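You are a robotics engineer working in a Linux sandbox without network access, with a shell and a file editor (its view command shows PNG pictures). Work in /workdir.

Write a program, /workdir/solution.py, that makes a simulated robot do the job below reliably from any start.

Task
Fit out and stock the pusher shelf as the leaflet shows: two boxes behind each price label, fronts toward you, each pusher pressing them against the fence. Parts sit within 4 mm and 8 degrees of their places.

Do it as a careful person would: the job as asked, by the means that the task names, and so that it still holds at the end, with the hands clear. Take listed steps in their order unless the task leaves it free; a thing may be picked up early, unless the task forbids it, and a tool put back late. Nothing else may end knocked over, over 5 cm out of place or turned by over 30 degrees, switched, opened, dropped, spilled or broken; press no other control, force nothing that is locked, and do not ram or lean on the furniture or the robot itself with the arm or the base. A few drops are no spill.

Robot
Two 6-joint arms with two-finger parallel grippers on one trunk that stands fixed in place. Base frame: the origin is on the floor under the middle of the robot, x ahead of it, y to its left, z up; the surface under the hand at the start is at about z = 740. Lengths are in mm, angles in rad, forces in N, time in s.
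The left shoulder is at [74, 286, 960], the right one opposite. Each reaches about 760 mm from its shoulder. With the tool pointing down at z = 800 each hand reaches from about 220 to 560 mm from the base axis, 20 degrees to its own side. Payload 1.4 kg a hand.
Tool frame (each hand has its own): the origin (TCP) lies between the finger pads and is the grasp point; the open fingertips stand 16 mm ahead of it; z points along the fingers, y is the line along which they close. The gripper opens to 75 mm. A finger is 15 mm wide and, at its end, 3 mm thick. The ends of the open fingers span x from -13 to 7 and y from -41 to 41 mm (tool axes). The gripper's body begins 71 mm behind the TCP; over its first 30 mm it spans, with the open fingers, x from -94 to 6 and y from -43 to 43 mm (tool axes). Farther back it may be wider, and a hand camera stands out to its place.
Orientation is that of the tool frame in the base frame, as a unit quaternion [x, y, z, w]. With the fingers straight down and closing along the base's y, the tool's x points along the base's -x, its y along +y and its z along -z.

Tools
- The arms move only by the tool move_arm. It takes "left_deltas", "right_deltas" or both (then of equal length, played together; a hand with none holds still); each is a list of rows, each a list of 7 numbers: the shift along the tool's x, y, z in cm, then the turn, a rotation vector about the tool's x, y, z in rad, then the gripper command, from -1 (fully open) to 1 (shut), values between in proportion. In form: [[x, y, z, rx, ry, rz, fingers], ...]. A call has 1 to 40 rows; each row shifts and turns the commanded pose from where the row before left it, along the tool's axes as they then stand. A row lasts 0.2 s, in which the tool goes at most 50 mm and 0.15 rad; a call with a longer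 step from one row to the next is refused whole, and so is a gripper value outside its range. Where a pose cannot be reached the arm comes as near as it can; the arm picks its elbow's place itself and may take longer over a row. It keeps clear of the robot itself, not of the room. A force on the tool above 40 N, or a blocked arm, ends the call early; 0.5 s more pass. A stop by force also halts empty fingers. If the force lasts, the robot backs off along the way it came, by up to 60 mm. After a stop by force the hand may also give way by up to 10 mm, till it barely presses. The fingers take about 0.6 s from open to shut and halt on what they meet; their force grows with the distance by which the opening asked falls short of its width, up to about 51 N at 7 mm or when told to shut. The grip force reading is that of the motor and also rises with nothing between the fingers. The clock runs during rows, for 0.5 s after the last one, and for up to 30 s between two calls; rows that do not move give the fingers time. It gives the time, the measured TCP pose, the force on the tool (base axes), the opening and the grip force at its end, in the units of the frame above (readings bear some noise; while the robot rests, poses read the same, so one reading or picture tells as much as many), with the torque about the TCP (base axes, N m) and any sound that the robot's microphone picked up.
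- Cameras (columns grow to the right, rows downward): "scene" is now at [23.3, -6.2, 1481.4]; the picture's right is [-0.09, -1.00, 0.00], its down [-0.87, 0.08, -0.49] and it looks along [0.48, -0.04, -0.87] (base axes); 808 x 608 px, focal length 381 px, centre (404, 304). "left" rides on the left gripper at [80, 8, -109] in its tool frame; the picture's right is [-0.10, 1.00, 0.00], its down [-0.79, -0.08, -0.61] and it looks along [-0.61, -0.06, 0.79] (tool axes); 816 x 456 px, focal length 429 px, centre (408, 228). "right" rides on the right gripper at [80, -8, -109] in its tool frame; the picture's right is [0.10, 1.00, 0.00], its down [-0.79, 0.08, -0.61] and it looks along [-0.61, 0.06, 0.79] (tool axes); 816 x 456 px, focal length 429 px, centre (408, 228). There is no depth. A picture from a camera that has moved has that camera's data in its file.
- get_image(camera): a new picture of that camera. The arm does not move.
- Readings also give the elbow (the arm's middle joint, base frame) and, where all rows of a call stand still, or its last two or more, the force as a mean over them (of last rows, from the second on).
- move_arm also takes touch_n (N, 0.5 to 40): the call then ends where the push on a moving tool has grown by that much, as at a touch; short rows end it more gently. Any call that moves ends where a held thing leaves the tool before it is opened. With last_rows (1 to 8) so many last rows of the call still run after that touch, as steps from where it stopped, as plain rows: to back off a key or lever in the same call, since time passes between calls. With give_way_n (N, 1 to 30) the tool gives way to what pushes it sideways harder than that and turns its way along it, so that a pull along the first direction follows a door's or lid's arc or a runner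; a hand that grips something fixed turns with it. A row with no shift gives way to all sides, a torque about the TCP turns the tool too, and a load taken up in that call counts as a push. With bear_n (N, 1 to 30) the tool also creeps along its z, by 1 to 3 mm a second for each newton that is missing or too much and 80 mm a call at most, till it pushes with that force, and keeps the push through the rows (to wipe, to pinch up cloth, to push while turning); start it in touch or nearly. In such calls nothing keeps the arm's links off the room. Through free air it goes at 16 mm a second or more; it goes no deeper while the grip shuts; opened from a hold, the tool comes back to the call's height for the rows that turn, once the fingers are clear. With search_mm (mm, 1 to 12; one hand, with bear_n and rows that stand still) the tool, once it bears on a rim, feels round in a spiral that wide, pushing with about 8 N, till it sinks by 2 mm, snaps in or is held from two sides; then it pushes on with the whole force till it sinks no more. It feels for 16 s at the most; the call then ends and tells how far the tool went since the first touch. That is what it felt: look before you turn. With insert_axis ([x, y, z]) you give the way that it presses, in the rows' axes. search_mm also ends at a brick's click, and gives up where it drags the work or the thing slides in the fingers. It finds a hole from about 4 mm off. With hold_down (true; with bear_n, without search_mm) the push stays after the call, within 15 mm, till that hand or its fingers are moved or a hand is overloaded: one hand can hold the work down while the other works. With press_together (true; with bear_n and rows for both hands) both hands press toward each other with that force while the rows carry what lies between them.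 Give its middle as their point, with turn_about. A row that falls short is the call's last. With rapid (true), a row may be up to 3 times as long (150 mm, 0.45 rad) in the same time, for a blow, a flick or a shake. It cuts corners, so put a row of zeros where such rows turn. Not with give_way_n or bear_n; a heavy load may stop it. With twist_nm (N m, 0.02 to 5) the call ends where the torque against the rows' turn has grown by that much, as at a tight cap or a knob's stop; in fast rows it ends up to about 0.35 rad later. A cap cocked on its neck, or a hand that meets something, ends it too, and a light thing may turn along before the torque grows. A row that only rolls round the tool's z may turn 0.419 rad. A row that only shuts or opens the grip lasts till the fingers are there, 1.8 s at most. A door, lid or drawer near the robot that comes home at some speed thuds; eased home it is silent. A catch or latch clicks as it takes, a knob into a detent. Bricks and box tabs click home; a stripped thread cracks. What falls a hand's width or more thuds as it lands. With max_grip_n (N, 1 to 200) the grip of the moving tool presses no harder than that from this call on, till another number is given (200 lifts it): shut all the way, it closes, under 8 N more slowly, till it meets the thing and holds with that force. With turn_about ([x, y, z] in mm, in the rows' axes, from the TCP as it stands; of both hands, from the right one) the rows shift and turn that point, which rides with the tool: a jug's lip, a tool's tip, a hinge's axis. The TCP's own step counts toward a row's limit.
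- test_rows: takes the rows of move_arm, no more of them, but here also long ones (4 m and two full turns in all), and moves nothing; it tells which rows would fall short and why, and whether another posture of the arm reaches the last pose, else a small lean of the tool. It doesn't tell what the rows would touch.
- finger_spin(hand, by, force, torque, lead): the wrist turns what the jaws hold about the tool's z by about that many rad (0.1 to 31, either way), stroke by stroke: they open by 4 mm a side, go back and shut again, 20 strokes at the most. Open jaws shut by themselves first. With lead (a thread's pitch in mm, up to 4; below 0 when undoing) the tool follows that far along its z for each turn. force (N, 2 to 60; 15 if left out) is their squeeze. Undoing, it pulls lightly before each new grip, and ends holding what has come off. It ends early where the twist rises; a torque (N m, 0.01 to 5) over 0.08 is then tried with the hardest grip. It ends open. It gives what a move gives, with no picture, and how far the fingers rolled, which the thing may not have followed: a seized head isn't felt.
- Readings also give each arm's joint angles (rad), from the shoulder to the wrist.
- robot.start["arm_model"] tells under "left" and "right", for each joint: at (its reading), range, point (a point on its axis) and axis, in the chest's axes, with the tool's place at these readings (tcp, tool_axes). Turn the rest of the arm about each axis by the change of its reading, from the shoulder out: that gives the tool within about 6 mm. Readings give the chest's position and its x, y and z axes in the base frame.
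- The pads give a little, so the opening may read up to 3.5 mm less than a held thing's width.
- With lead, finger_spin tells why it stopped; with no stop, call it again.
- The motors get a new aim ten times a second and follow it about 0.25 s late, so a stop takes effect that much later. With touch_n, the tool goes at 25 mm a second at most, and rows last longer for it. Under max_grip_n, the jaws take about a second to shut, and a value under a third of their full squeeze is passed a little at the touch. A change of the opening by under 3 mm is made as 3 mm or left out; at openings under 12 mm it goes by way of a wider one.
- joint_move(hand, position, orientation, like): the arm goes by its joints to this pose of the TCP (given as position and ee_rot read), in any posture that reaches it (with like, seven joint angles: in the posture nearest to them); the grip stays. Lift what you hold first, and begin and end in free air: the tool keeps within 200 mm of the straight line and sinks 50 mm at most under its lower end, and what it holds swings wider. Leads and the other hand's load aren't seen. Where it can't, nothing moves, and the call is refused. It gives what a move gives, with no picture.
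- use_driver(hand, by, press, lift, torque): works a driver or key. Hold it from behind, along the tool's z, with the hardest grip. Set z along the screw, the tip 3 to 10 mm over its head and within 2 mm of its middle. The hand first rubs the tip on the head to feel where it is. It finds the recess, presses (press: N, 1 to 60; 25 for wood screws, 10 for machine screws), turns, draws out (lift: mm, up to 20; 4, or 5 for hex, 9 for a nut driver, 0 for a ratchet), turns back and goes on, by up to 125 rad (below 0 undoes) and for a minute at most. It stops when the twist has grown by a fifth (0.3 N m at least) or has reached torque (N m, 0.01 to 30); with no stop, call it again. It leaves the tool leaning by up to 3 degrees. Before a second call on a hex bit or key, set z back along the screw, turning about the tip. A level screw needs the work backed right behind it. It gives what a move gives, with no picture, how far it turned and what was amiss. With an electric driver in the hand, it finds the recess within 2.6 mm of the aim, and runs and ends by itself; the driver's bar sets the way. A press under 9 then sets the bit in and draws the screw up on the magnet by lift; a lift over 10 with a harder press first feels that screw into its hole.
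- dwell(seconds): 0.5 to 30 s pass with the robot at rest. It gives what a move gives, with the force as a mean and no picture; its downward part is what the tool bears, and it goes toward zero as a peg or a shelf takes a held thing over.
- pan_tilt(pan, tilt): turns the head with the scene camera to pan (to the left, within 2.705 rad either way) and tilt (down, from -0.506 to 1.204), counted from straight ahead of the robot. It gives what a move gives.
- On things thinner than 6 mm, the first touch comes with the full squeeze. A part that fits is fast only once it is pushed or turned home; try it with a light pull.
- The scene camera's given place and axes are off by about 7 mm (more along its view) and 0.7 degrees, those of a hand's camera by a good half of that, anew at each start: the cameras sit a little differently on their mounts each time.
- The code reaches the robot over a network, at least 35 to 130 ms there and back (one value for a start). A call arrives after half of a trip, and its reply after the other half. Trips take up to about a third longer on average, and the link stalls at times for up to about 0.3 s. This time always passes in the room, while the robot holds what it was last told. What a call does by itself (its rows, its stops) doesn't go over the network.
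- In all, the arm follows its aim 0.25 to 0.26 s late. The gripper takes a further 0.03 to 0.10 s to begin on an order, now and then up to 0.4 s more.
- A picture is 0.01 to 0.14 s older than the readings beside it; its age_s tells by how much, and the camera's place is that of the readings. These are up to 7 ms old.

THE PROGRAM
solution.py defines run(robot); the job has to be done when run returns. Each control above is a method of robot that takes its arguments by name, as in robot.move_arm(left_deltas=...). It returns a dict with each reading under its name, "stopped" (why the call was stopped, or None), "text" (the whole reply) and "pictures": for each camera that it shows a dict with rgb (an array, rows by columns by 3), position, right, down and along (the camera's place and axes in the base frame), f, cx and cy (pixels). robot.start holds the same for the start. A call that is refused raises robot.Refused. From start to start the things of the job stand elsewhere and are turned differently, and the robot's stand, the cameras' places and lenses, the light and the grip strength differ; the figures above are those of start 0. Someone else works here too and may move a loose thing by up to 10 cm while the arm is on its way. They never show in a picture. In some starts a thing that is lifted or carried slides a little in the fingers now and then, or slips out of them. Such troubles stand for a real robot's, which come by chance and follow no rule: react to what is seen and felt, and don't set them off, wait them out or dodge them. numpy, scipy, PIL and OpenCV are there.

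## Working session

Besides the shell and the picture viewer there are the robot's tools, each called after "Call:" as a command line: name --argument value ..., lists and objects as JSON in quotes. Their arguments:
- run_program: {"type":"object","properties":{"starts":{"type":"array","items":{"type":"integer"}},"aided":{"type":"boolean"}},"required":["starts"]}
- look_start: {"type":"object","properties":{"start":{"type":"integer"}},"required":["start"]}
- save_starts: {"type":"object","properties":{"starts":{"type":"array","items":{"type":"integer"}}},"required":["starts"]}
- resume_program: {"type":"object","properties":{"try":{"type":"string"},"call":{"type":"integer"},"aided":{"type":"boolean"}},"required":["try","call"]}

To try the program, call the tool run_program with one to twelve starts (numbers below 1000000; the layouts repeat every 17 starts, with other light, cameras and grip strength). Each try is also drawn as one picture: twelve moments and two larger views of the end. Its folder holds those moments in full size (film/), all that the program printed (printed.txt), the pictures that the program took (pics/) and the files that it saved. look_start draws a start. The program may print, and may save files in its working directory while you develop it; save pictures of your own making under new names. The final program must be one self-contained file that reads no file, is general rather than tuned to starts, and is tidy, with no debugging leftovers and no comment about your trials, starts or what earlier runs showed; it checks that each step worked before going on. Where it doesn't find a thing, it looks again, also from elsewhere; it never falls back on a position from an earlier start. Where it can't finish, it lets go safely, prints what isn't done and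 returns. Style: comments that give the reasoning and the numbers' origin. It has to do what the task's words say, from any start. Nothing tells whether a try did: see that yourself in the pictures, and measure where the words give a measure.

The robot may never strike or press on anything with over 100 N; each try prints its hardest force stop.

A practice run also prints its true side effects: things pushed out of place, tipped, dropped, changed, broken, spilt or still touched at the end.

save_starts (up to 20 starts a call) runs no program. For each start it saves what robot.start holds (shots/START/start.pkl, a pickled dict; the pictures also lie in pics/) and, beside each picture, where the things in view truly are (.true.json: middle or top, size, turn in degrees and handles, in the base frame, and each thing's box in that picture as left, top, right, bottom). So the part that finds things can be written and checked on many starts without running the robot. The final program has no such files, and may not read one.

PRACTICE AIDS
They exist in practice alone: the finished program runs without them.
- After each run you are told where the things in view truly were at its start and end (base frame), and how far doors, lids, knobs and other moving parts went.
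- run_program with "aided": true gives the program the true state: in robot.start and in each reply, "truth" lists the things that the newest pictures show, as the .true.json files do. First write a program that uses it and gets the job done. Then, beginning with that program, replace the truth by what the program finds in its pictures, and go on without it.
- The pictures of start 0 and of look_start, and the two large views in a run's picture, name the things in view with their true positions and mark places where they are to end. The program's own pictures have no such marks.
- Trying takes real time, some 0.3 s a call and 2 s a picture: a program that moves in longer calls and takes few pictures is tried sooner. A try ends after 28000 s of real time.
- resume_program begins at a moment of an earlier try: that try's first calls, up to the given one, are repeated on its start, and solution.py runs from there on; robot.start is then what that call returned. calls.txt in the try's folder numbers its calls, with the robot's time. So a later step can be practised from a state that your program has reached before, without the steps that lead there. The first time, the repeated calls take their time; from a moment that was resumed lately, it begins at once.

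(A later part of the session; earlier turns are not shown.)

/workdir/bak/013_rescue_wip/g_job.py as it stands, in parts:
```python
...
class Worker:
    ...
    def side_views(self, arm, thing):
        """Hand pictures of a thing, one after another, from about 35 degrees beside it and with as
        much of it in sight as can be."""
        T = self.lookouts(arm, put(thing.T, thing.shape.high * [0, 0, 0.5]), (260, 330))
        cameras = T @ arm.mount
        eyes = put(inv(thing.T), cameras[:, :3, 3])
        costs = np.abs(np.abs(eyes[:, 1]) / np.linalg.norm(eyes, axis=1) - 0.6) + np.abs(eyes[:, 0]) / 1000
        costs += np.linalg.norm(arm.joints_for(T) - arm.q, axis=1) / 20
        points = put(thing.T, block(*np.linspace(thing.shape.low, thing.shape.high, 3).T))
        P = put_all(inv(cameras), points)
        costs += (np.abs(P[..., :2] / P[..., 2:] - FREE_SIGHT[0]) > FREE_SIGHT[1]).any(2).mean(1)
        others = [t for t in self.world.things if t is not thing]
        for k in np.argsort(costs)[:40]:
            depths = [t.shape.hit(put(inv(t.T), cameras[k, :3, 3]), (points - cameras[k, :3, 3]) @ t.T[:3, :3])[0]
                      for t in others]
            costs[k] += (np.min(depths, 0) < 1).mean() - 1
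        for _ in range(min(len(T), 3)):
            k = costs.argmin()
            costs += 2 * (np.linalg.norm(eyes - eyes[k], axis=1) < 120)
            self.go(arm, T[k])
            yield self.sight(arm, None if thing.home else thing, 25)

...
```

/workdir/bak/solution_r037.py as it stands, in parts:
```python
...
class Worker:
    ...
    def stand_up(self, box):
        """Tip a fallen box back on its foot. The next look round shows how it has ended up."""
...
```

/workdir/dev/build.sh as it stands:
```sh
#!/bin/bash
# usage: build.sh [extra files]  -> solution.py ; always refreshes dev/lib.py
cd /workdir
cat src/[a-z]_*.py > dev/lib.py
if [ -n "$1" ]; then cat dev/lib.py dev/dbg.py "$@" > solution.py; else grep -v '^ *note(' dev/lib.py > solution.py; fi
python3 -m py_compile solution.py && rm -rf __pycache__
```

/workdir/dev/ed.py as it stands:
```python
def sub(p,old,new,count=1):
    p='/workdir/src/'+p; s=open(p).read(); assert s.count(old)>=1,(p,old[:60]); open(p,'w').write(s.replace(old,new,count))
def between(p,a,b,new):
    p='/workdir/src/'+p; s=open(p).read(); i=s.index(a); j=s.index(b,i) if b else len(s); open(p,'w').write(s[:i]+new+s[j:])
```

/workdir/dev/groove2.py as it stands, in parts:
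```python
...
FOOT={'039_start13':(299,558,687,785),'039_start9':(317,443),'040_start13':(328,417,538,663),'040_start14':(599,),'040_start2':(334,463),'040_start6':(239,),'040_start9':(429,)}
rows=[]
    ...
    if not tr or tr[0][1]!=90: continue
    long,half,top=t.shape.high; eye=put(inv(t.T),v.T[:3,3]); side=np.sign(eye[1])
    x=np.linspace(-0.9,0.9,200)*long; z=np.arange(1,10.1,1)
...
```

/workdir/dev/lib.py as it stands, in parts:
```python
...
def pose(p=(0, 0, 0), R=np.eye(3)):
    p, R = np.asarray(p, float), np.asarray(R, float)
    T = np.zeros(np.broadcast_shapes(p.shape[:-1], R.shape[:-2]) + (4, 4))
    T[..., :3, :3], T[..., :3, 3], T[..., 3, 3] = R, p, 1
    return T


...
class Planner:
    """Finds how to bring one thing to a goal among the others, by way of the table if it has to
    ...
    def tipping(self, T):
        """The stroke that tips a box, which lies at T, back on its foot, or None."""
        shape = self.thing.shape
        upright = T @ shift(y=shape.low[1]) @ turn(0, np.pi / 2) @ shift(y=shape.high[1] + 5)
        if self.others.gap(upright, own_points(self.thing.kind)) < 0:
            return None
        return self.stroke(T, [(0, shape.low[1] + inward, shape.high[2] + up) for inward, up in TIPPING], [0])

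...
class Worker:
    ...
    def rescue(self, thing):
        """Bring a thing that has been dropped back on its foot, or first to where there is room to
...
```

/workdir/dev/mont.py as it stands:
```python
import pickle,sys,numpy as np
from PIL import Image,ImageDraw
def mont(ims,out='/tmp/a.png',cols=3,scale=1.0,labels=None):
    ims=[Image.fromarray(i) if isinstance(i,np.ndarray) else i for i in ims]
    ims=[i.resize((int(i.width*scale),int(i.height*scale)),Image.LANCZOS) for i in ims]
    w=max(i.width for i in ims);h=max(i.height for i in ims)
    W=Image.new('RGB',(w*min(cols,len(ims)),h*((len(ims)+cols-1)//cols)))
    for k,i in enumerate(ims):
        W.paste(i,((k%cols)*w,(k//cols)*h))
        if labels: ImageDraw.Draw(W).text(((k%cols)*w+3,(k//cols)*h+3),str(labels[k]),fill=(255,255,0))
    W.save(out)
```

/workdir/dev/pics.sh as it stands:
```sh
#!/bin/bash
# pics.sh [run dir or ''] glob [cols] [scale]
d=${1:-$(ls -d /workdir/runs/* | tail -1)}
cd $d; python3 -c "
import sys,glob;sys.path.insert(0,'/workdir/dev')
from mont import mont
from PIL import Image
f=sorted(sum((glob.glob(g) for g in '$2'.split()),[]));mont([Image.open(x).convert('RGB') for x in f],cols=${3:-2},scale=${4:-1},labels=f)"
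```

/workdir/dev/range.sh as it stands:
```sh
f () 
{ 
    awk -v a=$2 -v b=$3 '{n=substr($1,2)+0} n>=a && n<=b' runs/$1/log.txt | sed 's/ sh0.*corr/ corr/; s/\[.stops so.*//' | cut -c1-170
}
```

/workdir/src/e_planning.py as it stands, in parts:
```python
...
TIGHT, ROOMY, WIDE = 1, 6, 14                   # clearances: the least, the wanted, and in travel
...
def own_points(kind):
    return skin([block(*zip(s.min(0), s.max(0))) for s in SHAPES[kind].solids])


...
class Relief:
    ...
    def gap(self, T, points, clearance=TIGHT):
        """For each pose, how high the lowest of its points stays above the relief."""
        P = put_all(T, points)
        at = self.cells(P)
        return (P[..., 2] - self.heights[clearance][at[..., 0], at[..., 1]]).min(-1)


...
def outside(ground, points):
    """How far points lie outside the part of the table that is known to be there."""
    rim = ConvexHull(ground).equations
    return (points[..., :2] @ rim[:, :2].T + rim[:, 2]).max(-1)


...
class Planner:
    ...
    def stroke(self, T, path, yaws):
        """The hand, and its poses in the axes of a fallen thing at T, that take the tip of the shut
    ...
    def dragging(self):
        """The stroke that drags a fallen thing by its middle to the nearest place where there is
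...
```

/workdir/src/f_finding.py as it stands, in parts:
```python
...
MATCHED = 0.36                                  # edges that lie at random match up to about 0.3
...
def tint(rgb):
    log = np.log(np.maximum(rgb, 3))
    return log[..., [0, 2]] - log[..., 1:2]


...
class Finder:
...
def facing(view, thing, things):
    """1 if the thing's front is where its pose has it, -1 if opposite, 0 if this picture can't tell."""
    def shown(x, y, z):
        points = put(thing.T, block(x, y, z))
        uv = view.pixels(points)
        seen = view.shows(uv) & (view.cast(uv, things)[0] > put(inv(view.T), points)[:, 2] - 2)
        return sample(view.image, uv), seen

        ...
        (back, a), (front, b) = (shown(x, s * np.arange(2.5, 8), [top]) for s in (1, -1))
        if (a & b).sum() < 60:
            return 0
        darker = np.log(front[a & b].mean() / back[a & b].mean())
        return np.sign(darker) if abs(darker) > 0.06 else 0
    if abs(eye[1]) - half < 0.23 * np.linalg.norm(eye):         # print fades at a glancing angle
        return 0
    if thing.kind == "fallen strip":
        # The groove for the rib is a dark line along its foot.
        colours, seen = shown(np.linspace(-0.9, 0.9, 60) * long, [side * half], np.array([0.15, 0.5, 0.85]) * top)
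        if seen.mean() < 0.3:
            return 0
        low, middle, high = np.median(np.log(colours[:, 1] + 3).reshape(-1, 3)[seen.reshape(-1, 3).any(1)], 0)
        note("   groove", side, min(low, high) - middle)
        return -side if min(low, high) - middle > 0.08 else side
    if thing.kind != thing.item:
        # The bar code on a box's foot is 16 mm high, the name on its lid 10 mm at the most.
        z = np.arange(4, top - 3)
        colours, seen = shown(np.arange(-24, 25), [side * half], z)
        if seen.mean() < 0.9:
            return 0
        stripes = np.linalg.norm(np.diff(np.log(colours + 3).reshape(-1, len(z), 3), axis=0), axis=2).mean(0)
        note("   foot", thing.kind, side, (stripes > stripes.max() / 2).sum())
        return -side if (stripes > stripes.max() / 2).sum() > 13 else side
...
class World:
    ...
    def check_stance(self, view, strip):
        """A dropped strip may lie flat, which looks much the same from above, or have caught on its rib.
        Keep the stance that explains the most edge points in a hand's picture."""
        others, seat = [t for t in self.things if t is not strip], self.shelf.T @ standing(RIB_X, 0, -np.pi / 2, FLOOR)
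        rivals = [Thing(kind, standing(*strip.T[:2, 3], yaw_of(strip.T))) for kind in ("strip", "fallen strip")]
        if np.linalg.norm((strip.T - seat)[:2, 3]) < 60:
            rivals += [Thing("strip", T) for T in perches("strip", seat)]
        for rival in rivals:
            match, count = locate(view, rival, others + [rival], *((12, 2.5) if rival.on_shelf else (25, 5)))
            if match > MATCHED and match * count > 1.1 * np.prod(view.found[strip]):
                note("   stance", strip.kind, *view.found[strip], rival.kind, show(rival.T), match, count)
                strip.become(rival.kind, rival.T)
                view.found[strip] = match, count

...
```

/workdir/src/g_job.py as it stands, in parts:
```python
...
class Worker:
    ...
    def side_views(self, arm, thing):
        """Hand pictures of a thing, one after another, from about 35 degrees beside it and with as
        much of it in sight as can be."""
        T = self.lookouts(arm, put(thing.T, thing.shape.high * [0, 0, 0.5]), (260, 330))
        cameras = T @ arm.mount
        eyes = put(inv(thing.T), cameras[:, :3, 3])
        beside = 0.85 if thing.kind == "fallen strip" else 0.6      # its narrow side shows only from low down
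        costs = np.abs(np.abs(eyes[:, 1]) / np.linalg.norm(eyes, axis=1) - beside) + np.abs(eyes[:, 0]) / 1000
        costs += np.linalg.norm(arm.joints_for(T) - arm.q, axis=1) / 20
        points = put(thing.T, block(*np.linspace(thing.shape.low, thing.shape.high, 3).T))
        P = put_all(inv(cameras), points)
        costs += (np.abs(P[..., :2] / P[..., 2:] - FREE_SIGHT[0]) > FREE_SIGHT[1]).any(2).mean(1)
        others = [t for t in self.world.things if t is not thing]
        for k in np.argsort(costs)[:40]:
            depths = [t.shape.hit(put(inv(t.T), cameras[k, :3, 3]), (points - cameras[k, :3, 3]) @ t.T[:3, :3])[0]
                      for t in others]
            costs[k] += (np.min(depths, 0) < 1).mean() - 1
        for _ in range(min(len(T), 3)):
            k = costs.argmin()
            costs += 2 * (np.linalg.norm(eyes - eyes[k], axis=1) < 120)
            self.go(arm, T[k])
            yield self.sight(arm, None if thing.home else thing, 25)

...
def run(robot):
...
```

```bash
cd /workdir; cat > /tmp/e.py <<'EOF'
exec(open('dev/ed.py').read())
F='f_finding.py'; G='g_job.py'
sub(G,'''        beside = 0.85 if thing.kind == "fallen strip" else 0.6      # its narrow side shows only from low down
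        costs = np.abs(np.abs(eyes[:, 1]) / np.linalg.norm(eyes, axis=1) - beside) + np.abs(eyes[:, 0]) / 1000
''','''        costs = np.abs(np.abs(eyes[:, 1]) / np.linalg.norm(eyes, axis=1) - 0.6) + np.abs(eyes[:, 0]) / 1000
''')
between(F,"        # The groove for the rib is a dark line","    if thing.kind != thing.item:",'''        # The groove in its foot is a deeper green than its upper face, and its top edge a paler one.
        x = np.linspace(-0.9, 0.9, 60) * long
        (edge, a), (face, b) = shown(x, [side * half], np.arange(3, 8)), shown(x, (-5, 0, 5), [top])
        if min(a.mean(), b.mean()) < 0.3:
            return 0
        edge, face = (np.percentile(tint(colours).mean(1), 25) for colours in (edge[a], face[b]))
        note("   groove", side, edge / face)
        return -side if edge / face > 0.9 else side
''')
sub(F,"if match > MATCHED and match * count > 1.1","if match > 0.48 and match * count > 1.1")
EOF
python3 /tmp/e.py; dev/build.sh; cat >> dev/groove2.py <<'EOF'
EOF
python3 - <<'EOF'
s=open('/workdir/dev/groove2.py').read()
i=s.index("    long,half,top=")
s=s[:i]+'''    got=[]
    note=lambda *a: got.append(a[-1])
    facing(v,t,things)
    rows.append((l['call'] in FOOT.get(run[5:],()),got[0] if got else np.nan))
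print([np.sort([r[1] for r in rows if r[0]==k]).round(2) for k in (False,True)])
'''
open('/workdir/dev/groove3.py','w').write(s)
EOF
OMP_NUM_THREADS=1 python3 dev/groove3.py; cat dev/flip.py
```

```text
[array([0.38, 0.38, 0.5 , 0.54, 0.55, 0.56, 0.56, 0.58, 0.6 , 0.6 , 0.6 , 0.61, 0.61, 0.61, 0.61, 0.64, 0.64, 0.65, 0.65, 0.65, 0.65, 0.66, 0.66, 0.66, 0.66, 0.67, 0.67, 0.67, 0.68, 0.68, 0.68, 0.68,
       0.68, 0.68, 0.68, 0.69, 0.69, 0.7 , 0.7 , 0.7 , 0.7 , 0.7 , 0.72, 0.73], dtype=float32), array([1.27, 1.34, 1.41, 1.42, 1.44, 1.45, 1.47, 1.47, 1.5 , 1.55, 1.55, 1.61, 1.74, 1.82], dtype=float32)]

import random
def truth_near(job, name, point, camera="scene"):
    job.robot.get_image(camera=camera)
    return min((t for t in SPY.truth if t["name"] == name), key=lambda t: np.linalg.norm(np.array(t["centre"][:2]) - point[:2]), default=dict(centre=0, yaw=0, tilt=-1))

def lay(job, box):
    """Let a box go at a tilt, at a random free place. Returns where it should lie."""
    w, kind = job.world, box.kind
    arm = job.arms[0]
    planner = Planner([arm], box, w.solids(without=box), w.ground)
    gs = [g for g in grips_for(kind) if not g.T[0, 1] ** 2 > 0.5]; takes = planner.ways(gs)
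    check(takes, "no take")
    T2, H = box.shape.high[1], box.shape.high[2]
    X = w.shelf.T[0, 3]
    both = None
    for _ in range(4000):
        angle = random.choice((-38, 38)); half = T2 * -np.sign(angle)
        upright = standing(random.uniform(X - 170, 680), random.uniform(0, 470), random.uniform(0, 2 * np.pi))
        lying = upright @ shift(y=half + np.sign(half) * (H / 2 + 10))
        if planner.others.gap(lying, own_points("fallen " + kind), WIDE) < -1 or planner.others.gap(upright, own_points(kind), WIDE) < -1: continue
        if put(lying, own_points("fallen " + kind))[:, 0].min() < X - 195 or put(upright, own_points(kind))[:, 0].min() < X - 195: continue
        ghost = Thing("fallen " + kind, lying @ turn(2, np.pi * (half < 0)))
        planner.thing = ghost
        possible = Planner.tipping(planner)
        planner.thing = box
        if not possible: continue
        spot = Stop(upright @ shift(y=half, z=2) @ turn(0, angle * DEG) @ shift(y=-half))
        gives = [g for g in planner.ways(gs, [spot]) if arm.room(spot.T @ g[2].T @ shift(z=-50)) > 0.1 and planner.others.gap(spot.T @ g[2].T @ shift(z=np.array([0, -25, -50])), hand_points(60), ROOMY).min() > 3
                 and arm.true_links(arm.joints_for(spot.T @ g[2].T @ shift(z=-50)))[2][1, 3] < 560]
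        both = [(a[0] + b[0], *b[1:]) for a in takes for b in gives if a[1:3] == b[1:3]]
        if both: break
    check(both, "nowhere")
    _, _, grip, _ = min(both, key=lambda x: x[0])
    job.source = box.T
    job.take(arm, box, grip, planner.opening(arm, grip)[0]); job.bring(arm, spot)
    job.glide(arm, arm.tool_for(spot.T), step=8); arm.settle(arm.tool_for(spot.T))
    box.T, arm.held, arm.load = upright @ shift(y=half), None, 0
    arm.open_to(60); job.glide(arm, arm.T @ shift(z=-50), step=8)
    job.park([arm])
    global LAID
    LAID = lying @ turn(2, np.pi * (half < 0))
    print("laid", kind, "front up" if half > 0 else "back up", show(LAID)[[0, 1, 5]].round())

def run(robot):
    global SPY
    SPY = Spy(robot)
    job = Job(SPY); job.find_shelf(); job.attempt("look", job.look_round)
    w = job.world
    for n in range(5):
        box = random.choice([t for t in w.parts if t.kind in LANES and t.T[0, 3] < 600])
        if not job.attempt("lay", lambda: lay(job, box)):
            job.attempt("look", job.look_round); continue
        for k in range(5):
            if not job.attempt("look", job.look_round): break
            fallen = [t for t in w.parts if t.kind != t.item and t.item == box.item]
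            true = [(t["centre"], t["yaw"], t["tilt"]) for t in (job.robot.get_image(camera="scene"), SPY.truth)[1] if t.get("tilt", 0) > 5 and t["name"] != "leaflet"]
            print("  ", SPY.calls, len(fallen), [t[2] for t in true])
            if not fallen: break
            if not job.attempt("up", lambda: job.stand_up(fallen[0])) and k: break
```

```bash
cd /workdir; sed -i 's#return -side if edge / face > 0.9 else side#return -side if edge / face > 1 else side#' src/f_finding.py
python3 - <<'EOF'
s=open('/workdir/dev/flip.py').read()
s=s.replace("possible = Planner.tipping(planner)","possible = bool(planner.tipping(ghost.T)) == EASY or _ > 3000 and planner.tipping(ghost.T)")
s=s.replace("    both = None\n","    both, EASY = None, random.random() < 0.5\n")
s=s.replace("job.stand_up(","job.rescue(")
s=s.replace('print("laid", kind,','print("laid", EASY, kind,')
s=s.replace("for n in range(5):","for n in range(4):")
open('/workdir/dev/flip.py','w').write(s)
EOF
dev/build.sh dev/log.py dev/flip.py
```

```text
(no output)
```

Call:
run_program --starts '[2,4,8,10,14]' --aided true

```text
start 2: the program ran to its end; ended at 523 s after 292 calls; force stops 0; side effects: none; picture: runs/041_start2/film.png
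truly, at the start (base frame, mm): shelf divider middle [433.0, -164.0, 773.0], turned -87.0 degrees; shelf divider middle [300.0, -256.0, 773.0], turned -102.0 degrees; shelf divider middle [502.0, -287.0, 773.0], turned -92.0 degrees; shelf divider middle [508.0, -402.0, 773.0], turned -114.0 degrees; front fence middle [296.0, 124.0, 763.0], turned -87.0 degrees; rose soap box middle [269.0, 379.0, 781.0], turned -89.0 degrees; rose soap box middle [441.0, 330.0, 781.0], turned -83.0 degrees; tea soap box middle [359.0, 316.0, 781.0], turned -88.0 degrees; tea soap box middle [553.0, 352.0, 781.0], turned -92.0 degrees; plaster box middle [362.0, 482.0, 785.0], turned -91.0 degrees; plaster box middle [485.0, 474.0, 785.0], turned -94.0 degrees; price strip middle [235.0, -26.0, 755.0], turned -89.0 degrees; left pusher middle [406.0, 150.0, 788.0], slid to -0.0 (shut 0.0, open 135.0); right pusher middle [406.0, -76.0, 788.0], slid to -0.0 (shut 0.0, open 135.0); middle pusher middle [406.0, 24.0, 788.0], slid to -0.0 (shut 0.0, open 135.0)
truly, at the end (base frame, mm): shelf divider middle [433.0, -164.0, 773.0], turned -87.0 degrees; shelf divider middle [300.0, -256.0, 773.0], turned -102.0 degrees; shelf divider middle [502.0, -287.0, 773.0], turned -92.0 degrees; shelf divider middle [508.0, -402.0, 773.0], turned -114.0 degrees; front fence middle [296.0, 124.0, 763.0], turned -87.0 degrees; rose soap box middle [269.0, 379.0, 781.0], turned -89.0 degrees; rose soap box middle [441.0, 330.0, 781.0], turned -83.0 degrees; tea soap box middle [359.0, 316.0, 781.0], turned -88.0 degrees; tea soap box middle [572.0, 335.0, 761.0], turned -82.0 degrees; plaster box middle [362.0, 482.0, 785.0], turned -91.0 degrees; plaster box middle [519.0, 632.0, 760.0],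 turned -123.0 degrees; price strip middle [235.0, -26.0, 755.0], turned -89.0 degrees; left pusher middle [406.0, 150.0, 788.0], slid to -0.0 (shut 0.0, open 135.0)
truly, parts that move: left pusher slides from 0 (shut) to 135 (open) mm: -0 at the start, -0 to -0 on the way, -0 at the end; right pusher slides from 0 (shut) to 135 (open) mm: -0 at the start, -0 to -0 on the way, -0 at the end; middle pusher slides from 0 (shut) to 135 (open) mm: -0 at the start, -0 to -0 on the way, -0 at the end
laid False tea back up [557. 340.  97.]
   133 1 [90]
up: no room to stand the tea up
   144 1 [90]
up: no room to stand the tea up
laid False plaster back up [616. 505.  54.]
   186 1 [90, 90]
   204 1 [90, 90]
   224 1 [90, 90]
   244 1 [90, 90]
   264 1 [90, 90]
lay: nowhere
lay: nowhere

start 4: the program ran to its end; ended at 326 s after 169 calls; force stops 1, the hardest at 40 N; side effects: none; picture: runs/041_start4/film.png
truly, at the start (base frame, mm): shelf divider middle [497.0, -237.0, 773.0], turned -86.0 degrees; shelf divider middle [379.0, -295.0, 773.0], turned -85.0 degrees; shelf divider middle [375.0, -359.0, 773.0], turned -76.0 degrees; shelf divider middle [570.0, -402.0, 773.0], turned -102.0 degrees; front fence middle [356.0, -29.0, 763.0], turned -86.0 degrees; rose soap box middle [310.0, 300.0, 781.0], turned -89.0 degrees; rose soap box middle [507.0, 260.0, 781.0], turned -97.0 degrees; tea soap box middle [429.0, 261.0, 781.0], turned -77.0 degrees; tea soap box middle [601.0, 355.0, 781.0], turned -77.0 degrees; plaster box middle [436.0, 406.0, 785.0], turned -96.0 degrees; plaster box middle [518.0, 384.0, 785.0], turned -62.0 degrees; price strip middle [288.0, 6.0, 755.0], turned -94.0 degrees; left pusher middle [456.0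, 100.0, 788.0], slid to -0.0 (shut 0.0, open 135.0); right pusher middle [456.0, -126.0, 788.0], slid to -0.0 (shut 0.0, open 135.0); middle pusher middle [456.0, -26.0, 788.0], slid to -0.0 (shut 0.0, open 135.0); leaflet middle [763.0, 36.0, 873.0], turned -91.0 degrees
truly, at the end (base frame, mm): shelf divider middle [497.0, -237.0, 773.0], turned -86.0 degrees; shelf divider middle [379.0, -295.0, 773.0], turned -85.0 degrees; shelf divider middle [375.0, -359.0, 773.0], turned -76.0 degrees; shelf divider middle [570.0, -402.0, 773.0], turned -102.0 degrees; front fence middle [356.0, -29.0, 763.0], turned -86.0 degrees; rose soap box middle [338.0, 365.0, 781.0], turned -171.0 degrees; rose soap box middle [508.0, 260.0, 781.0], turned -97.0 degrees; tea soap box middle [424.0, 260.0, 781.0], turned -81.0 degrees; tea soap box middle [601.0, 355.0, 781.0], turned -77.0 degrees; plaster box middle [436.0, 406.0, 785.0], turned -96.0 degrees; plaster box middle [518.0, 384.0, 785.0], turned -62.0 degrees; price strip middle [288.0, 6.0, 755.0], turned -94.0 degrees; left pusher middle [456.0, 100.0, 788.0], slid to -0.0 (shut 0.0, open 135.0)
truly, parts that move: left pusher slides from 0 (shut) to 135 (open) mm: -0 at the start, -0 to -0 on the way, -0 at the end; right pusher slides from 0 (shut) to 135 (open) mm: -0 at the start, -0 to -0 on the way, -0 at the end; middle pusher slides from 0 (shut) to 135 (open) mm: -0 at the start, -0 to -0 on the way, -0 at the end
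lay: no take
lay: the fingers met something
lay: nowhere
laid False rose back up [328. 443.   2.]
   150 1 [90]
   169 0 []

start 8: the program ran to its end; ended at 887 s after 547 calls; force stops 0; side effects: none; picture: runs/041_start8/film.png
truly, at the start (base frame, mm): shelf divider middle [410.0, -288.0, 773.0], turned -76.0 degrees; shelf divider middle [415.0, -355.0, 773.0], turned -83.0 degrees; shelf divider middle [385.0, -421.0, 773.0], turned -95.0 degrees; shelf divider middle [524.0, -506.0, 773.0], turned -95.0 degrees; front fence middle [311.0, -70.0, 763.0], turned -95.0 degrees; rose soap box middle [269.0, 175.0, 781.0], turned 18.0 degrees; rose soap box middle [439.0, 220.0, 781.0], turned -82.0 degrees; tea soap box middle [370.0, 235.0, 781.0], turned -88.0 degrees; tea soap box middle [552.0, 225.0, 781.0], turned 29.0 degrees; plaster box middle [297.0, 292.0, 785.0], turned -67.0 degrees; plaster box middle [531.0, 331.0, 785.0], turned 66.0 degrees; price strip middle [263.0, -75.0, 755.0], turned -92.0 degrees; right pusher middle [406.0, -176.0, 788.0], slid to -0.0 (shut 0.0, open 135.0); left pusher middle [406.0, 50.0, 788.0], slid to -0.0 (shut 0.0, open 135.0); middle pusher middle [406.0, -76.0, 788.0], slid to -0.0 (shut 0.0, open 135.0)
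truly, at the end (base frame, mm): shelf divider middle [410.0, -288.0, 773.0], turned -76.0 degrees; shelf divider middle [415.0, -355.0, 773.0], turned -83.0 degrees; shelf divider middle [385.0, -421.0, 773.0], turned -95.0 degrees; shelf divider middle [524.0, -506.0, 773.0], turned -95.0 degrees; front fence middle [311.0, -70.0, 763.0], turned -95.0 degrees; rose soap box middle [269.0, 175.0, 781.0], turned 18.0 degrees; rose soap box middle [466.0, 525.0, 761.0], turned -78.0 degrees; tea soap box middle [370.0, 235.0, 781.0], turned -88.0 degrees; tea soap box middle [663.0, 317.0, 761.0], turned -23.0 degrees; plaster box middle [368.0, 386.0, 785.0], turned 57.0 degrees; plaster box middle [508.0, 266.0, 760.0], turned 45.0 degrees; price strip middle [263.0, -75.0, 755.0], turned -92.0 degrees; left pusher middle [406.0, 50.0, 788.0], slid to -0.0 (shut 0.0, open 135.0); middle pusher middle [406.0, -76.0, 788.0], slid to -0.0 (shut 0.0, open 135.0); right pusher middle [406.0, -176.0, 788.0], slid to -0.0 (shut 0.0, open 135.0)
truly, parts that move: right pusher slides from 0 (shut) to 135 (open) mm: -0 at the start, -0 to -0 on the way, -0 at the end; left pusher slides from 0 (shut) to 135 (open) mm: -0 at the start, -0 to -0 on the way, -0 at the end; middle pusher slides from 0 (shut) to 135 (open) mm: -0 at the start, -0 to -0 on the way, -0 at the end
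laid True tea back up [652. 352. 160.]
   132 1 [90]
   153 1 [90]
   174 1 [90]
   195 1 [90]
   217 1 [90]
laid False rose back up [510. 454.  96.]
   274 1 [90, 90]
   293 1 [90, 90]
   312 1 [90, 90]
   331 1 [90, 90]
   347 1 [90, 90]
laid True plaster front up [309. 413.  74.]
   397 1 [90, 90, 90]
   416 0 [90, 90]
laid False plaster back up [ 476.  308. -128.]
   453 1 [90, 90, 90]
   474 1 [90, 90, 90]
   496 1 [90, 90, 90]
   515 1 [90, 90, 90]
   536 1 [90, 90, 90]

start 10: the program ran to its end; ended at 805 s after 429 calls; force stops 0; side effects: none; picture: runs/041_start10/film.png
truly, at the start (base frame, mm): shelf divider middle [469.0, -314.0, 773.0], turned -94.0 degrees; shelf divider middle [527.0, -397.0, 773.0], turned -72.0 degrees; shelf divider middle [494.0, -476.0, 773.0], turned -88.0 degrees; shelf divider middle [559.0, -563.0, 773.0], turned -70.0 degrees; front fence middle [406.0, -99.0, 763.0], turned -82.0 degrees; rose soap box middle [378.0, 149.0, 781.0], turned -106.0 degrees; rose soap box middle [552.0, 197.0, 781.0], turned -80.0 degrees; tea soap box middle [469.0, 182.0, 781.0], turned -94.0 degrees; tea soap box middle [651.0, 233.0, 781.0], turned 94.0 degrees; plaster box middle [469.0, 351.0, 785.0], turned 169.0 degrees; plaster box middle [562.0, 340.0, 785.0], turned -98.0 degrees; price strip middle [325.0, -217.0, 755.0], turned 88.0 degrees; middle pusher middle [506.0, -126.0, 788.0], slid to -0.0 (shut 0.0, open 135.0); right pusher middle [506.0, -226.0, 788.0], slid to -0.0 (shut 0.0, open 135.0); left pusher middle [506.0, 0.0, 788.0], slid to -0.0 (shut 0.0, open 135.0)
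truly, at the end (base frame, mm): shelf divider middle [469.0, -314.0, 773.0], turned -94.0 degrees; shelf divider middle [527.0, -397.0, 773.0], turned -72.0 degrees; shelf divider middle [494.0, -476.0, 773.0], turned -88.0 degrees; shelf divider middle [559.0, -563.0, 773.0], turned -70.0 degrees; front fence middle [406.0, -99.0, 763.0], turned -82.0 degrees; rose soap box middle [516.0, 562.0, 761.0], turned 36.0 degrees; rose soap box middle [622.0, 444.0, 761.0], turned 68.0 degrees; tea soap box middle [469.0, 182.0, 781.0], turned -94.0 degrees; tea soap box middle [651.0, 233.0, 781.0], turned 94.0 degrees; plaster box middle [498.0, 326.0, 760.0], turned -89.0 degrees; plaster box middle [572.0, 178.0, 760.0], turned 25.0 degrees; price strip middle [325.0, -217.0, 755.0], turned 88.0 degrees; left pusher middle [506.0, 0.0, 788.0], slid to -0.0 (shut 0.0, open 135.0); middle pusher middle [506.0, -126.0, 788.0], slid to -0.0 (shut 0.0, open 135.0)
truly, parts that move: middle pusher slides from 0 (shut) to 135 (open) mm: -0 at the start, -0 to -0 on the way, -0 at the end; right pusher slides from 0 (shut) to 135 (open) mm: -0 at the start, -0 to -0 on the way, -0 at the end; left pusher slides from 0 (shut) to 135 (open) mm: -0 at the start, -0 to -0 on the way, -0 at the end
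laid False rose front up [610. 456.  71.]
   130 0 [90]
laid False rose front up [442. 494.  10.]
   192 1 [90, 90]
   212 1 [90, 90]
   241 1 [90, 90]
   273 1 [90, 90]
   316 2 [90, 90]
laid False plaster front up [579. 197.  20.]
   369 1 [90, 90, 90]
up: no room to stand the plaster up
   379 1 [90, 90, 90]
up: no room to stand the plaster up
laid False plaster back up [489. 324.  92.]
   416 2 [90, 90, 90, 90]
up: no room to stand the plaster up
   426 2 [90, 90, 90, 90]
up: no room to stand the plaster up

start 14: the program ran to its end; ended at 397 s after 217 calls; force stops 0; side effects: none; picture: runs/041_start14/film.png
truly, at the start (base frame, mm): shelf divider middle [436.0, -138.0, 773.0], turned -87.0 degrees; shelf divider middle [428.0, -197.0, 773.0], turned -76.0 degrees; shelf divider middle [395.0, -262.0, 773.0], turned -94.0 degrees; shelf divider middle [448.0, -340.0, 773.0], turned -114.0 degrees; front fence middle [367.0, 89.0, 763.0], turned -94.0 degrees; rose soap box middle [356.0, 361.0, 781.0], turned -95.0 degrees; rose soap box middle [497.0, 391.0, 781.0], turned -86.0 degrees; tea soap box middle [420.0, 367.0, 781.0], turned -90.0 degrees; tea soap box middle [663.0, 441.0, 781.0], turned 104.0 degrees; plaster box middle [420.0, 527.0, 785.0], turned 150.0 degrees; plaster box middle [519.0, 520.0, 785.0], turned -117.0 degrees; price strip middle [286.0, 44.0, 755.0], turned 91.0 degrees; right pusher middle [456.0, -26.0, 788.0], slid to -0.0 (shut 0.0, open 135.0); middle pusher middle [456.0, 74.0, 788.0], slid to -0.0 (shut 0.0, open 135.0); left pusher middle [456.0, 200.0, 788.0], slid to -0.0 (shut 0.0, open 135.0)
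truly, at the end (base frame, mm): shelf divider middle [436.0, -138.0, 773.0], turned -87.0 degrees; shelf divider middle [428.0, -197.0, 773.0], turned -76.0 degrees; shelf divider middle [395.0, -262.0, 773.0], turned -94.0 degrees; shelf divider middle [448.0, -340.0, 773.0], turned -114.0 degrees; front fence middle [367.0, 89.0, 763.0], turned -94.0 degrees; rose soap box middle [356.0, 361.0, 781.0], turned -95.0 degrees; rose soap box middle [535.0, 337.0, 781.0], turned 1.0 degrees; tea soap box middle [420.0, 367.0, 781.0], turned -90.0 degrees; tea soap box middle [663.0, 441.0, 781.0], turned 104.0 degrees; plaster box middle [661.0, 254.0, 760.0], turned 176.0 degrees; plaster box middle [519.0, 520.0, 785.0], turned -117.0 degrees; price strip middle [286.0, 44.0, 755.0], turned 91.0 degrees; left pusher middle [456.0, 200.0, 788.0], slid to -0.0 (shut 0.0, open 135.0)
truly, parts that move: right pusher slides from 0 (shut) to 135 (open) mm: -0 at the start, -0 to -0 on the way, -0 at the end; middle pusher slides from 0 (shut) to 135 (open) mm: -0 at the start, -0 to -0 on the way, -0 at the end; left pusher slides from 0 (shut) to 135 (open) mm: -0 at the start, -0 to -0 on the way, -0 at the end
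lay: nowhere
laid False plaster front up [ 672.  260. -174.]
   137 1 [90]
up: no room to stand the plaster up
   147 1 [90]
up: no room to stand the plaster up
laid True rose front up [532. 418.  -2.]
   191 1 [90, 90]
   211 0 [90]
lay: nowhere
```

```bash
cd /workdir; for s in 8 2 10; do echo == $s; grep -E "stroke|foot |TILTED" runs/041_start$s/log.txt | sed -E "s/TILTED \{'name': '([a-z]+)[a-z ]*', 'centre': (\[[^]]*\]).*'yaw': ([-0-9.]+), 'tilt': ([0-9]+).*/T \1 \2 \3 \4/" | cut -c1-170 | head -42; done; grep -B3 -A3 SAID runs/041_start4/log.txt | cut -c1-200 | head -30
```

```text
== 8
[127 224] T tea [660.0, 364.0, 761.0] -25.0 90
[131 235]    foot fallen tea -1.0 10
[132 235] stroke left [656.9 367.6 740.   -0.   -0.  155.6] [   7.5    0.    63.  -150.     0.    90. ] [  0.  46. -24.]
[148 257] T tea [623.0, 277.0, 761.0] -23.0 90
[152 267]    foot fallen tea -1.0 10
[153 267] stroke left [620.1 279.8 740.   -0.   -0.  156.7] [   7.5    0.    63.  -150.     0.    90. ] [-27.17 -65.6  -24.  ]
[169 289] T tea [661.0, 293.0, 761.0] -24.0 90
[173 299]    foot fallen tea -1.0 10
[174 299] stroke left [657.9 296.  740.   -0.   -0.  155.6] [   7.5    0.    63.  -150.     0.    90. ] [ 17.6 -42.5 -24. ]
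[190 320] T tea [667.0, 306.0, 761.0] -23.0 90
[194 331]    foot fallen tea -1.0 10
[195 331] stroke left [663.2 309.3 740.   -0.   -0.  156.7] [   7.5    0.    63.  -150.     0.    90. ] [ 46.   0. -24.]
[212 352] T tea [660.0, 308.0, 761.0] -24.0 90
[216 362]    foot fallen tea 1.0 10
[217 362] stroke left [656.6 311.2 740.   -0.   -0.  156.2] [   7.5    0.    63.  -150.     0.    90. ] [ 17.6 -42.5 -24. ]
[266 427] T rose [528.0, 450.0, 761.0] -84.0 90
[266 427] T tea [663.0, 317.0, 761.0] -23.0 90
[269 436]    foot fallen rose -1.0 9
[273 441]    foot fallen tea -1.0 10
[274 441] stroke left [523.9 453.2 740.    0.    0.   96.1] [  -0.     5.1   64.1 -160.     0.   180. ] [ 36.74  88.69 -24.  ]
[288 464] T rose [492.0, 467.0, 761.0] -80.0 90
[288 464] T tea [663.0, 317.0, 761.0] -23.0 90
[292 475]    foot fallen rose -1.0 8
[293 475] stroke left [486.9 471.5 740.    0.    0.  100.3] [  -0.     5.1   64.1 -160.     0.   180. ] [ 32.53  32.53 -24.  ]
[308 495] T rose [483.0, 481.0, 761.0] -79.0 90
[308 495] T tea [663.0, 317.0, 761.0] -23.0 90
[311 504]    foot fallen rose -1.0 9
[312 504] stroke left [478.2 485.3 740.   -0.    0.  100.9] [  -0.     5.1   64.1 -160.     0.   180. ] [ 32.53  32.53 -24.  ]
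[327 523] T rose [478.0, 492.0, 761.0] -79.0 90
[327 523] T tea [663.0, 317.0, 761.0] -23.0 90
[330 532]    foot fallen rose -1.0 8
[331 532] stroke left [472.7 496.6 740.   -0.    0.  101. ] [  -0.     5.1   64.1 -160.     0.   180. ] [ 32.53  32.53 -24.  ]
[343 550] T rose [470.0, 509.0, 761.0] -78.0 90
[343 550] T tea [663.0, 317.0, 761.0] -23.0 90
[346 561]    foot fallen rose -1.0 8
[347 561] stroke left [464.5 513.7 740.   -0.   -0.  101.6] [  -0.     5.1   64.1 -160.     0.   180. ] [ 42.5  17.6 -24. ]
[390 621] T rose [466.0, 525.0, 761.0] -78.0 90
[390 621] T tea [663.0, 317.0, 761.0] -23.0 90
[390 621] T plaster [330.0, 406.0, 760.0] 65.0 90
[393 632]    foot fallen rose -1.0 8
[396 635]    foot fallen plaster -1.0 5
[397 635] stroke left [325.7 410.2 740.    0.    0.   65.4] [ -0.  -43.1  62.1 160.    0.  180. ] [  0. -67. -28.]
== 2
[128 243] T tea [572.0, 335.0, 761.0] -82.0 90
[132 255]    foot fallen tea -1.0 10
[140 262] T tea [572.0, 335.0, 761.0] -82.0 90
[143 273]    foot fallen tea 1.0 10
[178 315] T tea [572.0, 335.0, 761.0] -82.0 90
[178 315] T plaster [627.0, 486.0, 760.0] -122.0 90
[182 328]    foot fallen plaster -1.0 5
[185 332]    foot fallen tea 1.0 10
[186 332] stroke left [627.1 493.9 740.   -0.    0.   57.4] [ -7.2   3.9  60.5 149.1  13.   82.4] [-36.74  88.69 -24.  ]
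[200 358] T tea [572.0, 335.0, 761.0] -82.0 90
[200 358] T plaster [560.0, 506.0, 760.0] -121.0 90
[203 369]    foot fallen plaster -1.0 5
[204 369] stroke left [560.4 514.  740.   -0.    0.   58.2] [ -7.5   0.   61.  150.    0.   90. ] [ 17.6  42.5 -24. ]
[220 390] T tea [572.0, 335.0, 761.0] -82.0 90
[220 390] T plaster [554.0, 547.0, 760.0] -121.0 90
[223 405]    foot fallen plaster -1.0 6
[224 405] stroke left [553.7 554.8 740.   -0.   -0.   60. ] [ -7.5   0.   61.  150.    0.   90. ] [ 17.6  42.5 -24. ]
[240 426] T tea [572.0, 335.0, 761.0] -82.0 90
[240 426] T plaster [543.0, 584.0, 760.0] -121.0 90
[243 439]    foot fallen plaster -1.0 5
[244 439] stroke left [543.2 592.1 740.   -0.    0.   58.6] [ -7.5   0.   61.  150.    0.   90. ] [ 17.6  42.5 -24. ]
[260 460] T tea [572.0, 335.0, 761.0] -82.0 90
[260 460] T plaster [531.0, 625.0, 760.0] -121.0 90
[263 471]    foot fallen plaster -1.0 5
[264 471] stroke left [530.9 634.2 740.   -0.    0.   58.4] [-10.6 -39.8  58.4 166.   44.1 170.1] [  0. -67. -28.]
[283 500] T tea [572.0, 335.0, 761.0] -82.0 90
[283 500] T plaster [519.0, 632.0, 760.0] -123.0 90
[286 515]    foot fallen plaster 1.0 17
[292 523] T tea [572.0, 335.0, 761.0] -82.0 90
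[292 523] T plaster [519.0, 632.0, 760.0] -123.0 90
== 10
[126 240] T rose [615.0, 448.0, 761.0] 73.0 90
[162 298] T rose [424.0, 477.0, 761.0] 16.0 90
[162 298] T rose [615.0, 448.0, 761.0] 73.0 90
[191 369]    foot fallen rose 1.0 16
[192 369] stroke left [431.1 480.9 740.    0.    0.   15.3] [  -5.1   -0.    64.1 -160.     0.   -90. ] [ 32.53  32.53 -24.  ]
[205 391] T rose [458.0, 504.0, 761.0] 15.0 90
[205 391] T rose [615.0, 448.0, 761.0] 73.0 90
[208 404]    foot fallen rose 1.0 17
[212 412] stroke left [466.8 506.  740.    0.    0.   14.1] [  -5.1   -0.    64.1 -160.     0.   -90. ] [ 46.   0. -24.]
[224 434] T rose [509.0, 518.0, 761.0] 14.0 90
[224 434] T rose [615.0, 448.0, 761.0] 73.0 90
[228 448]    foot fallen rose 1.0 17
[241 468] stroke left [518.8 521.1 740.    0.    0.   13.9] [  -5.1   -0.    64.1 -160.     0.   -90. ] [ 17.6  42.5 -24. ]
[257 493] T rose [524.0, 546.0, 761.0] 12.0 90
[257 493] T rose [615.0, 448.0, 761.0] 73.0 90
[269 521]    foot fallen rose -1.0 17
[273 528] stroke left [532.9 548.4 740.   -0.    0.   12. ] [ -3.9 -36.5  64.3 169.7  14.8 177.3] [  0. -67. -28.]
[288 551] T rose [528.0, 506.0, 761.0] 34.0 90
[288 551] T rose [620.0, 445.0, 761.0] 69.0 90
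[300 581]    foot fallen rose 1.0 17
[315 613]    foot fallen rose -1.0 8
[316 613] stroke left [538.  509.  740.    0.   -0.   33.8] [ -5.1   0.   64.1 160.    0.   90. ] [  0.  71. -24.]
[360 677] T rose [516.0, 562.0, 761.0] 36.0 90
[360 677] T rose [622.0, 444.0, 761.0] 68.0 90
[360 677] T plaster [572.0, 178.0, 760.0] 25.0 90
[364 688]    foot fallen rose 1.0 18
[368 698]    foot fallen plaster -1.0 5
[375 707] T rose [516.0, 562.0, 761.0] 36.0 90
[375 707] T rose [622.0, 444.0, 761.0] 68.0 90
[375 707] T plaster [572.0, 178.0, 760.0] 25.0 90
[378 719]    foot fallen plaster 1.0 5
[409 762] T rose [516.0, 562.0, 761.0] 36.0 90
[409 762] T rose [622.0, 444.0, 761.0] 68.0 90
[409 762] T plaster [498.0, 326.0, 760.0] -89.0 90
[409 762] T plaster [572.0, 178.0, 760.0] 25.0 90
[412 773]    foot fallen plaster -1.0 5
[415 777]    foot fallen plaster 1.0 5
[422 786] T rose [516.0, 562.0, 761.0] 36.0 90
[422 786] T rose [622.0, 444.0, 761.0] 68.0 90
[422 786] T plaster [498.0, 326.0, 760.0] -89.0 90
[422 786] T plaster [572.0, 178.0, 760.0] 25.0 90
[425 800]    foot fallen plaster 1.0 5
[99 206]    RESTING 0.5
[101 206]   look l ro0.79/55 te0.69/25 te0.49/132 pl0.66/105 pl0.69/98 corr [ 0.45 -0.57 -1.72  0.05  0.25 -0.12] true-est [1.3 0.  0. ] dyaw -0.5 tilt 0 (est 0) w=47.0
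[104 209]   look l ro0.63/160 te0.65/144 te0.51/141 pl0.64/139 pl0.66/73 corr [ 0.61 -0.33 -0.18  0.04 -0.03 -0.07] true-est [ 5.6 -0.1  0. ] dyaw -0.3 tilt 0 (est 0) w=47.0
[110 215]    SAID stopped in row 1 (left hand): the force on the tool passed its limit at 40 N (the readings are from after the stop); the commanded pose is now the measured one ['stopped in row 1 (le
[110 215]    at grip [-14.16  -0.33  -5.95   0.14  -0.55  -0.79] 0.17
[113 219]    rss 344
[118 224]   OFF tea None true-est [ 1.3 -5.  -0. ] dyaw -4.3 tilt 0 (est 0)
```

```bash
cd /workdir; . dev/range.sh; f 041_start4 85 120 | cut -c1-260; sed -n 100,112p runs/041_start4/calls.txt | cut -c1-200; dev/pics.sh runs/041_start4 'o010*.jpg' 2 1
```

```text
[86 177]   look r di0.58/217 di0.57/185 di0.66/83 di0.50/190 corr [-0.17  0.26 -0.17  0.02  0.01 -0.02] true-est [-1.2 -1.9  0. ] dyaw -0.1 tilt 0 (est 0) w=75.0
[88 181]    RESTING 1.1
[90 182]   look r di0.50/219 di0.42/78 di0.56/262 corr [ 0.19 -0.03  0.24 -0.05  0.03  0.09] true-est [-0.9  1.7 -0. ] dyaw 0.1 tilt 0 (est 0) w=75.0
[93 186]    rss 344
[96 190] survey: pushers [np.float64(-0.0), np.float64(0.0), np.float64(-0.0)] missing []
[99 206]    RESTING 0.5
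[101 206]   look l ro0.79/55 te0.69/25 te0.49/132 pl0.66/105 pl0.69/98 corr [ 0.45 -0.57 -1.72  0.05  0.25 -0.12] true-est [1.3 0.  0. ] dyaw -0.5 tilt 0 (est 0) w=47.0
[104 209]   look l ro0.63/160 te0.65/144 te0.51/141 pl0.64/139 pl0.66/73 corr [ 0.61 -0.33 -0.18  0.04 -0.03 -0.07] true-est [ 5.6 -0.1  0. ] dyaw -0.3 tilt 0 (est 0) w=4
[110 215]    SAID stopped in row 1 (left hand): the force on the tool passed its limit at 40 N (the readings are from after the stop); the commanded pose is now the measu
[110 215]    at grip [-14.16  -0.33  -5.95   0.14  -0.55  -0.79] 0.17
[113 219]    rss 344
[118 224]   OFF tea None true-est [ 1.3 -5.  -0. ] dyaw -4.3 tilt 0 (est 0)
[118 224] survey: pushers [np.float64(-0.0), np.float64(0.0), np.float64(-0.0)] missing []
[118 224]    rss 344
[119 224]   OFF tea None true-est [ 1.  -4.4  0. ] dyaw -4.4 tilt 0 (est 0)
[119 224] survey: pushers [np.float64(-0.0), np.float64(0.0), np.float64(-0.0)] missing []
100 206.4 s move_arm
101 206.5 s get_image
102 207.9 s move_arm
103 208.7 s move_arm
104 208.7 s get_image
105 210.1 s move_arm
106 210.8 s move_arm
107 212.2 s move_arm
108 213.2 s move_arm
109 214.3 s move_arm
110 215.3 s move_arm
111 216.6 s move_arm
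112 217.7 s move_arm
```

View /tmp/a.png

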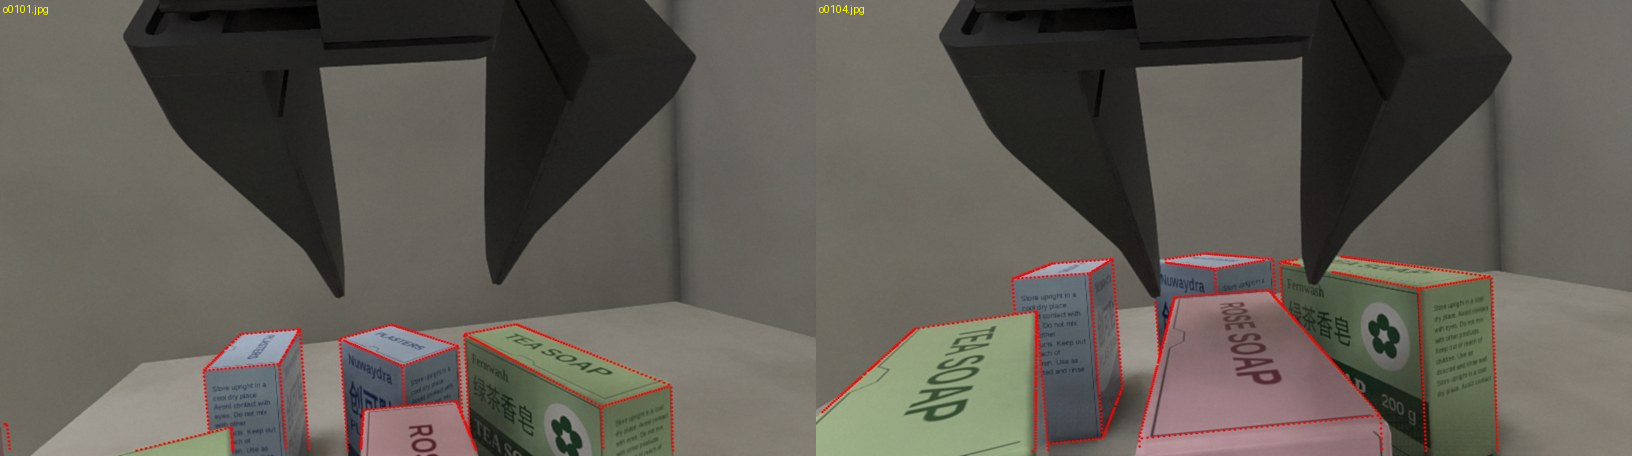

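```bash
cd /workdir; cat > /tmp/e.py <<'EOF'
exec(open('dev/ed.py').read())
E='e_planning.py'
between(E,"    def dragging(self):","def meetings",'''    def dragging(self):
        """The stroke that drags a fallen thing by its middle to the nearest place where there is
        room to stand it up, or None. A fingertip holds better on it than it does on the table."""
        thing, top = self.thing, self.thing.shape.high[2]
        points = own_points(thing.kind)
        core = points - 4 * np.sign(points) * [1, 1, 0]         # it may be touching something
        for distance, angle in itertools.product(range(40, 260, 25), np.arange(16) * np.pi / 8):
            along = np.array([np.cos(angle), np.sin(angle), 0])
            path = np.linspace(0, distance, 10)[:, None] * along
            T, ends = thing.T @ pose(path), thing.T @ pose([path[-1], path[-1] - 25 * along])    # it may lag
            if (outside(self.ground, T[-1, :3, 3]) < 0 and self.others.gap(T, core).min() > -1
                    and self.others.gap(ends, points, WIDE).min() > -1
                    and (thing.item == "strip" or all(map(self.tipping, ends)))
                    and (found := self.stroke(thing.T, path[::3] + [0, 0, top], (0, 90, 180, 270)))):
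                # The soft arm presses with about 6 N when sent 16 mm too deep, and then trails by as much.
                arm, way = found
                return arm, pose([[0, 0, 8], [0, 0, -16], 16 * along - [0, 0, 16]]) @ way[[0, 0, -1]]
        return None


''')
EOF
python3 /tmp/e.py; dev/build.sh; python3 dev/lint.py; dev/build.sh dev/log.py; dev/bak.sh r042
```

```text
never read set()
long 1230 121 yaw, lean, aside, roll = np.transpose([*itertools.product(ya
long 1233 123 costs = np.array([np.max([reach_costs(arm, poses, [pose()], 
2262 lines
```

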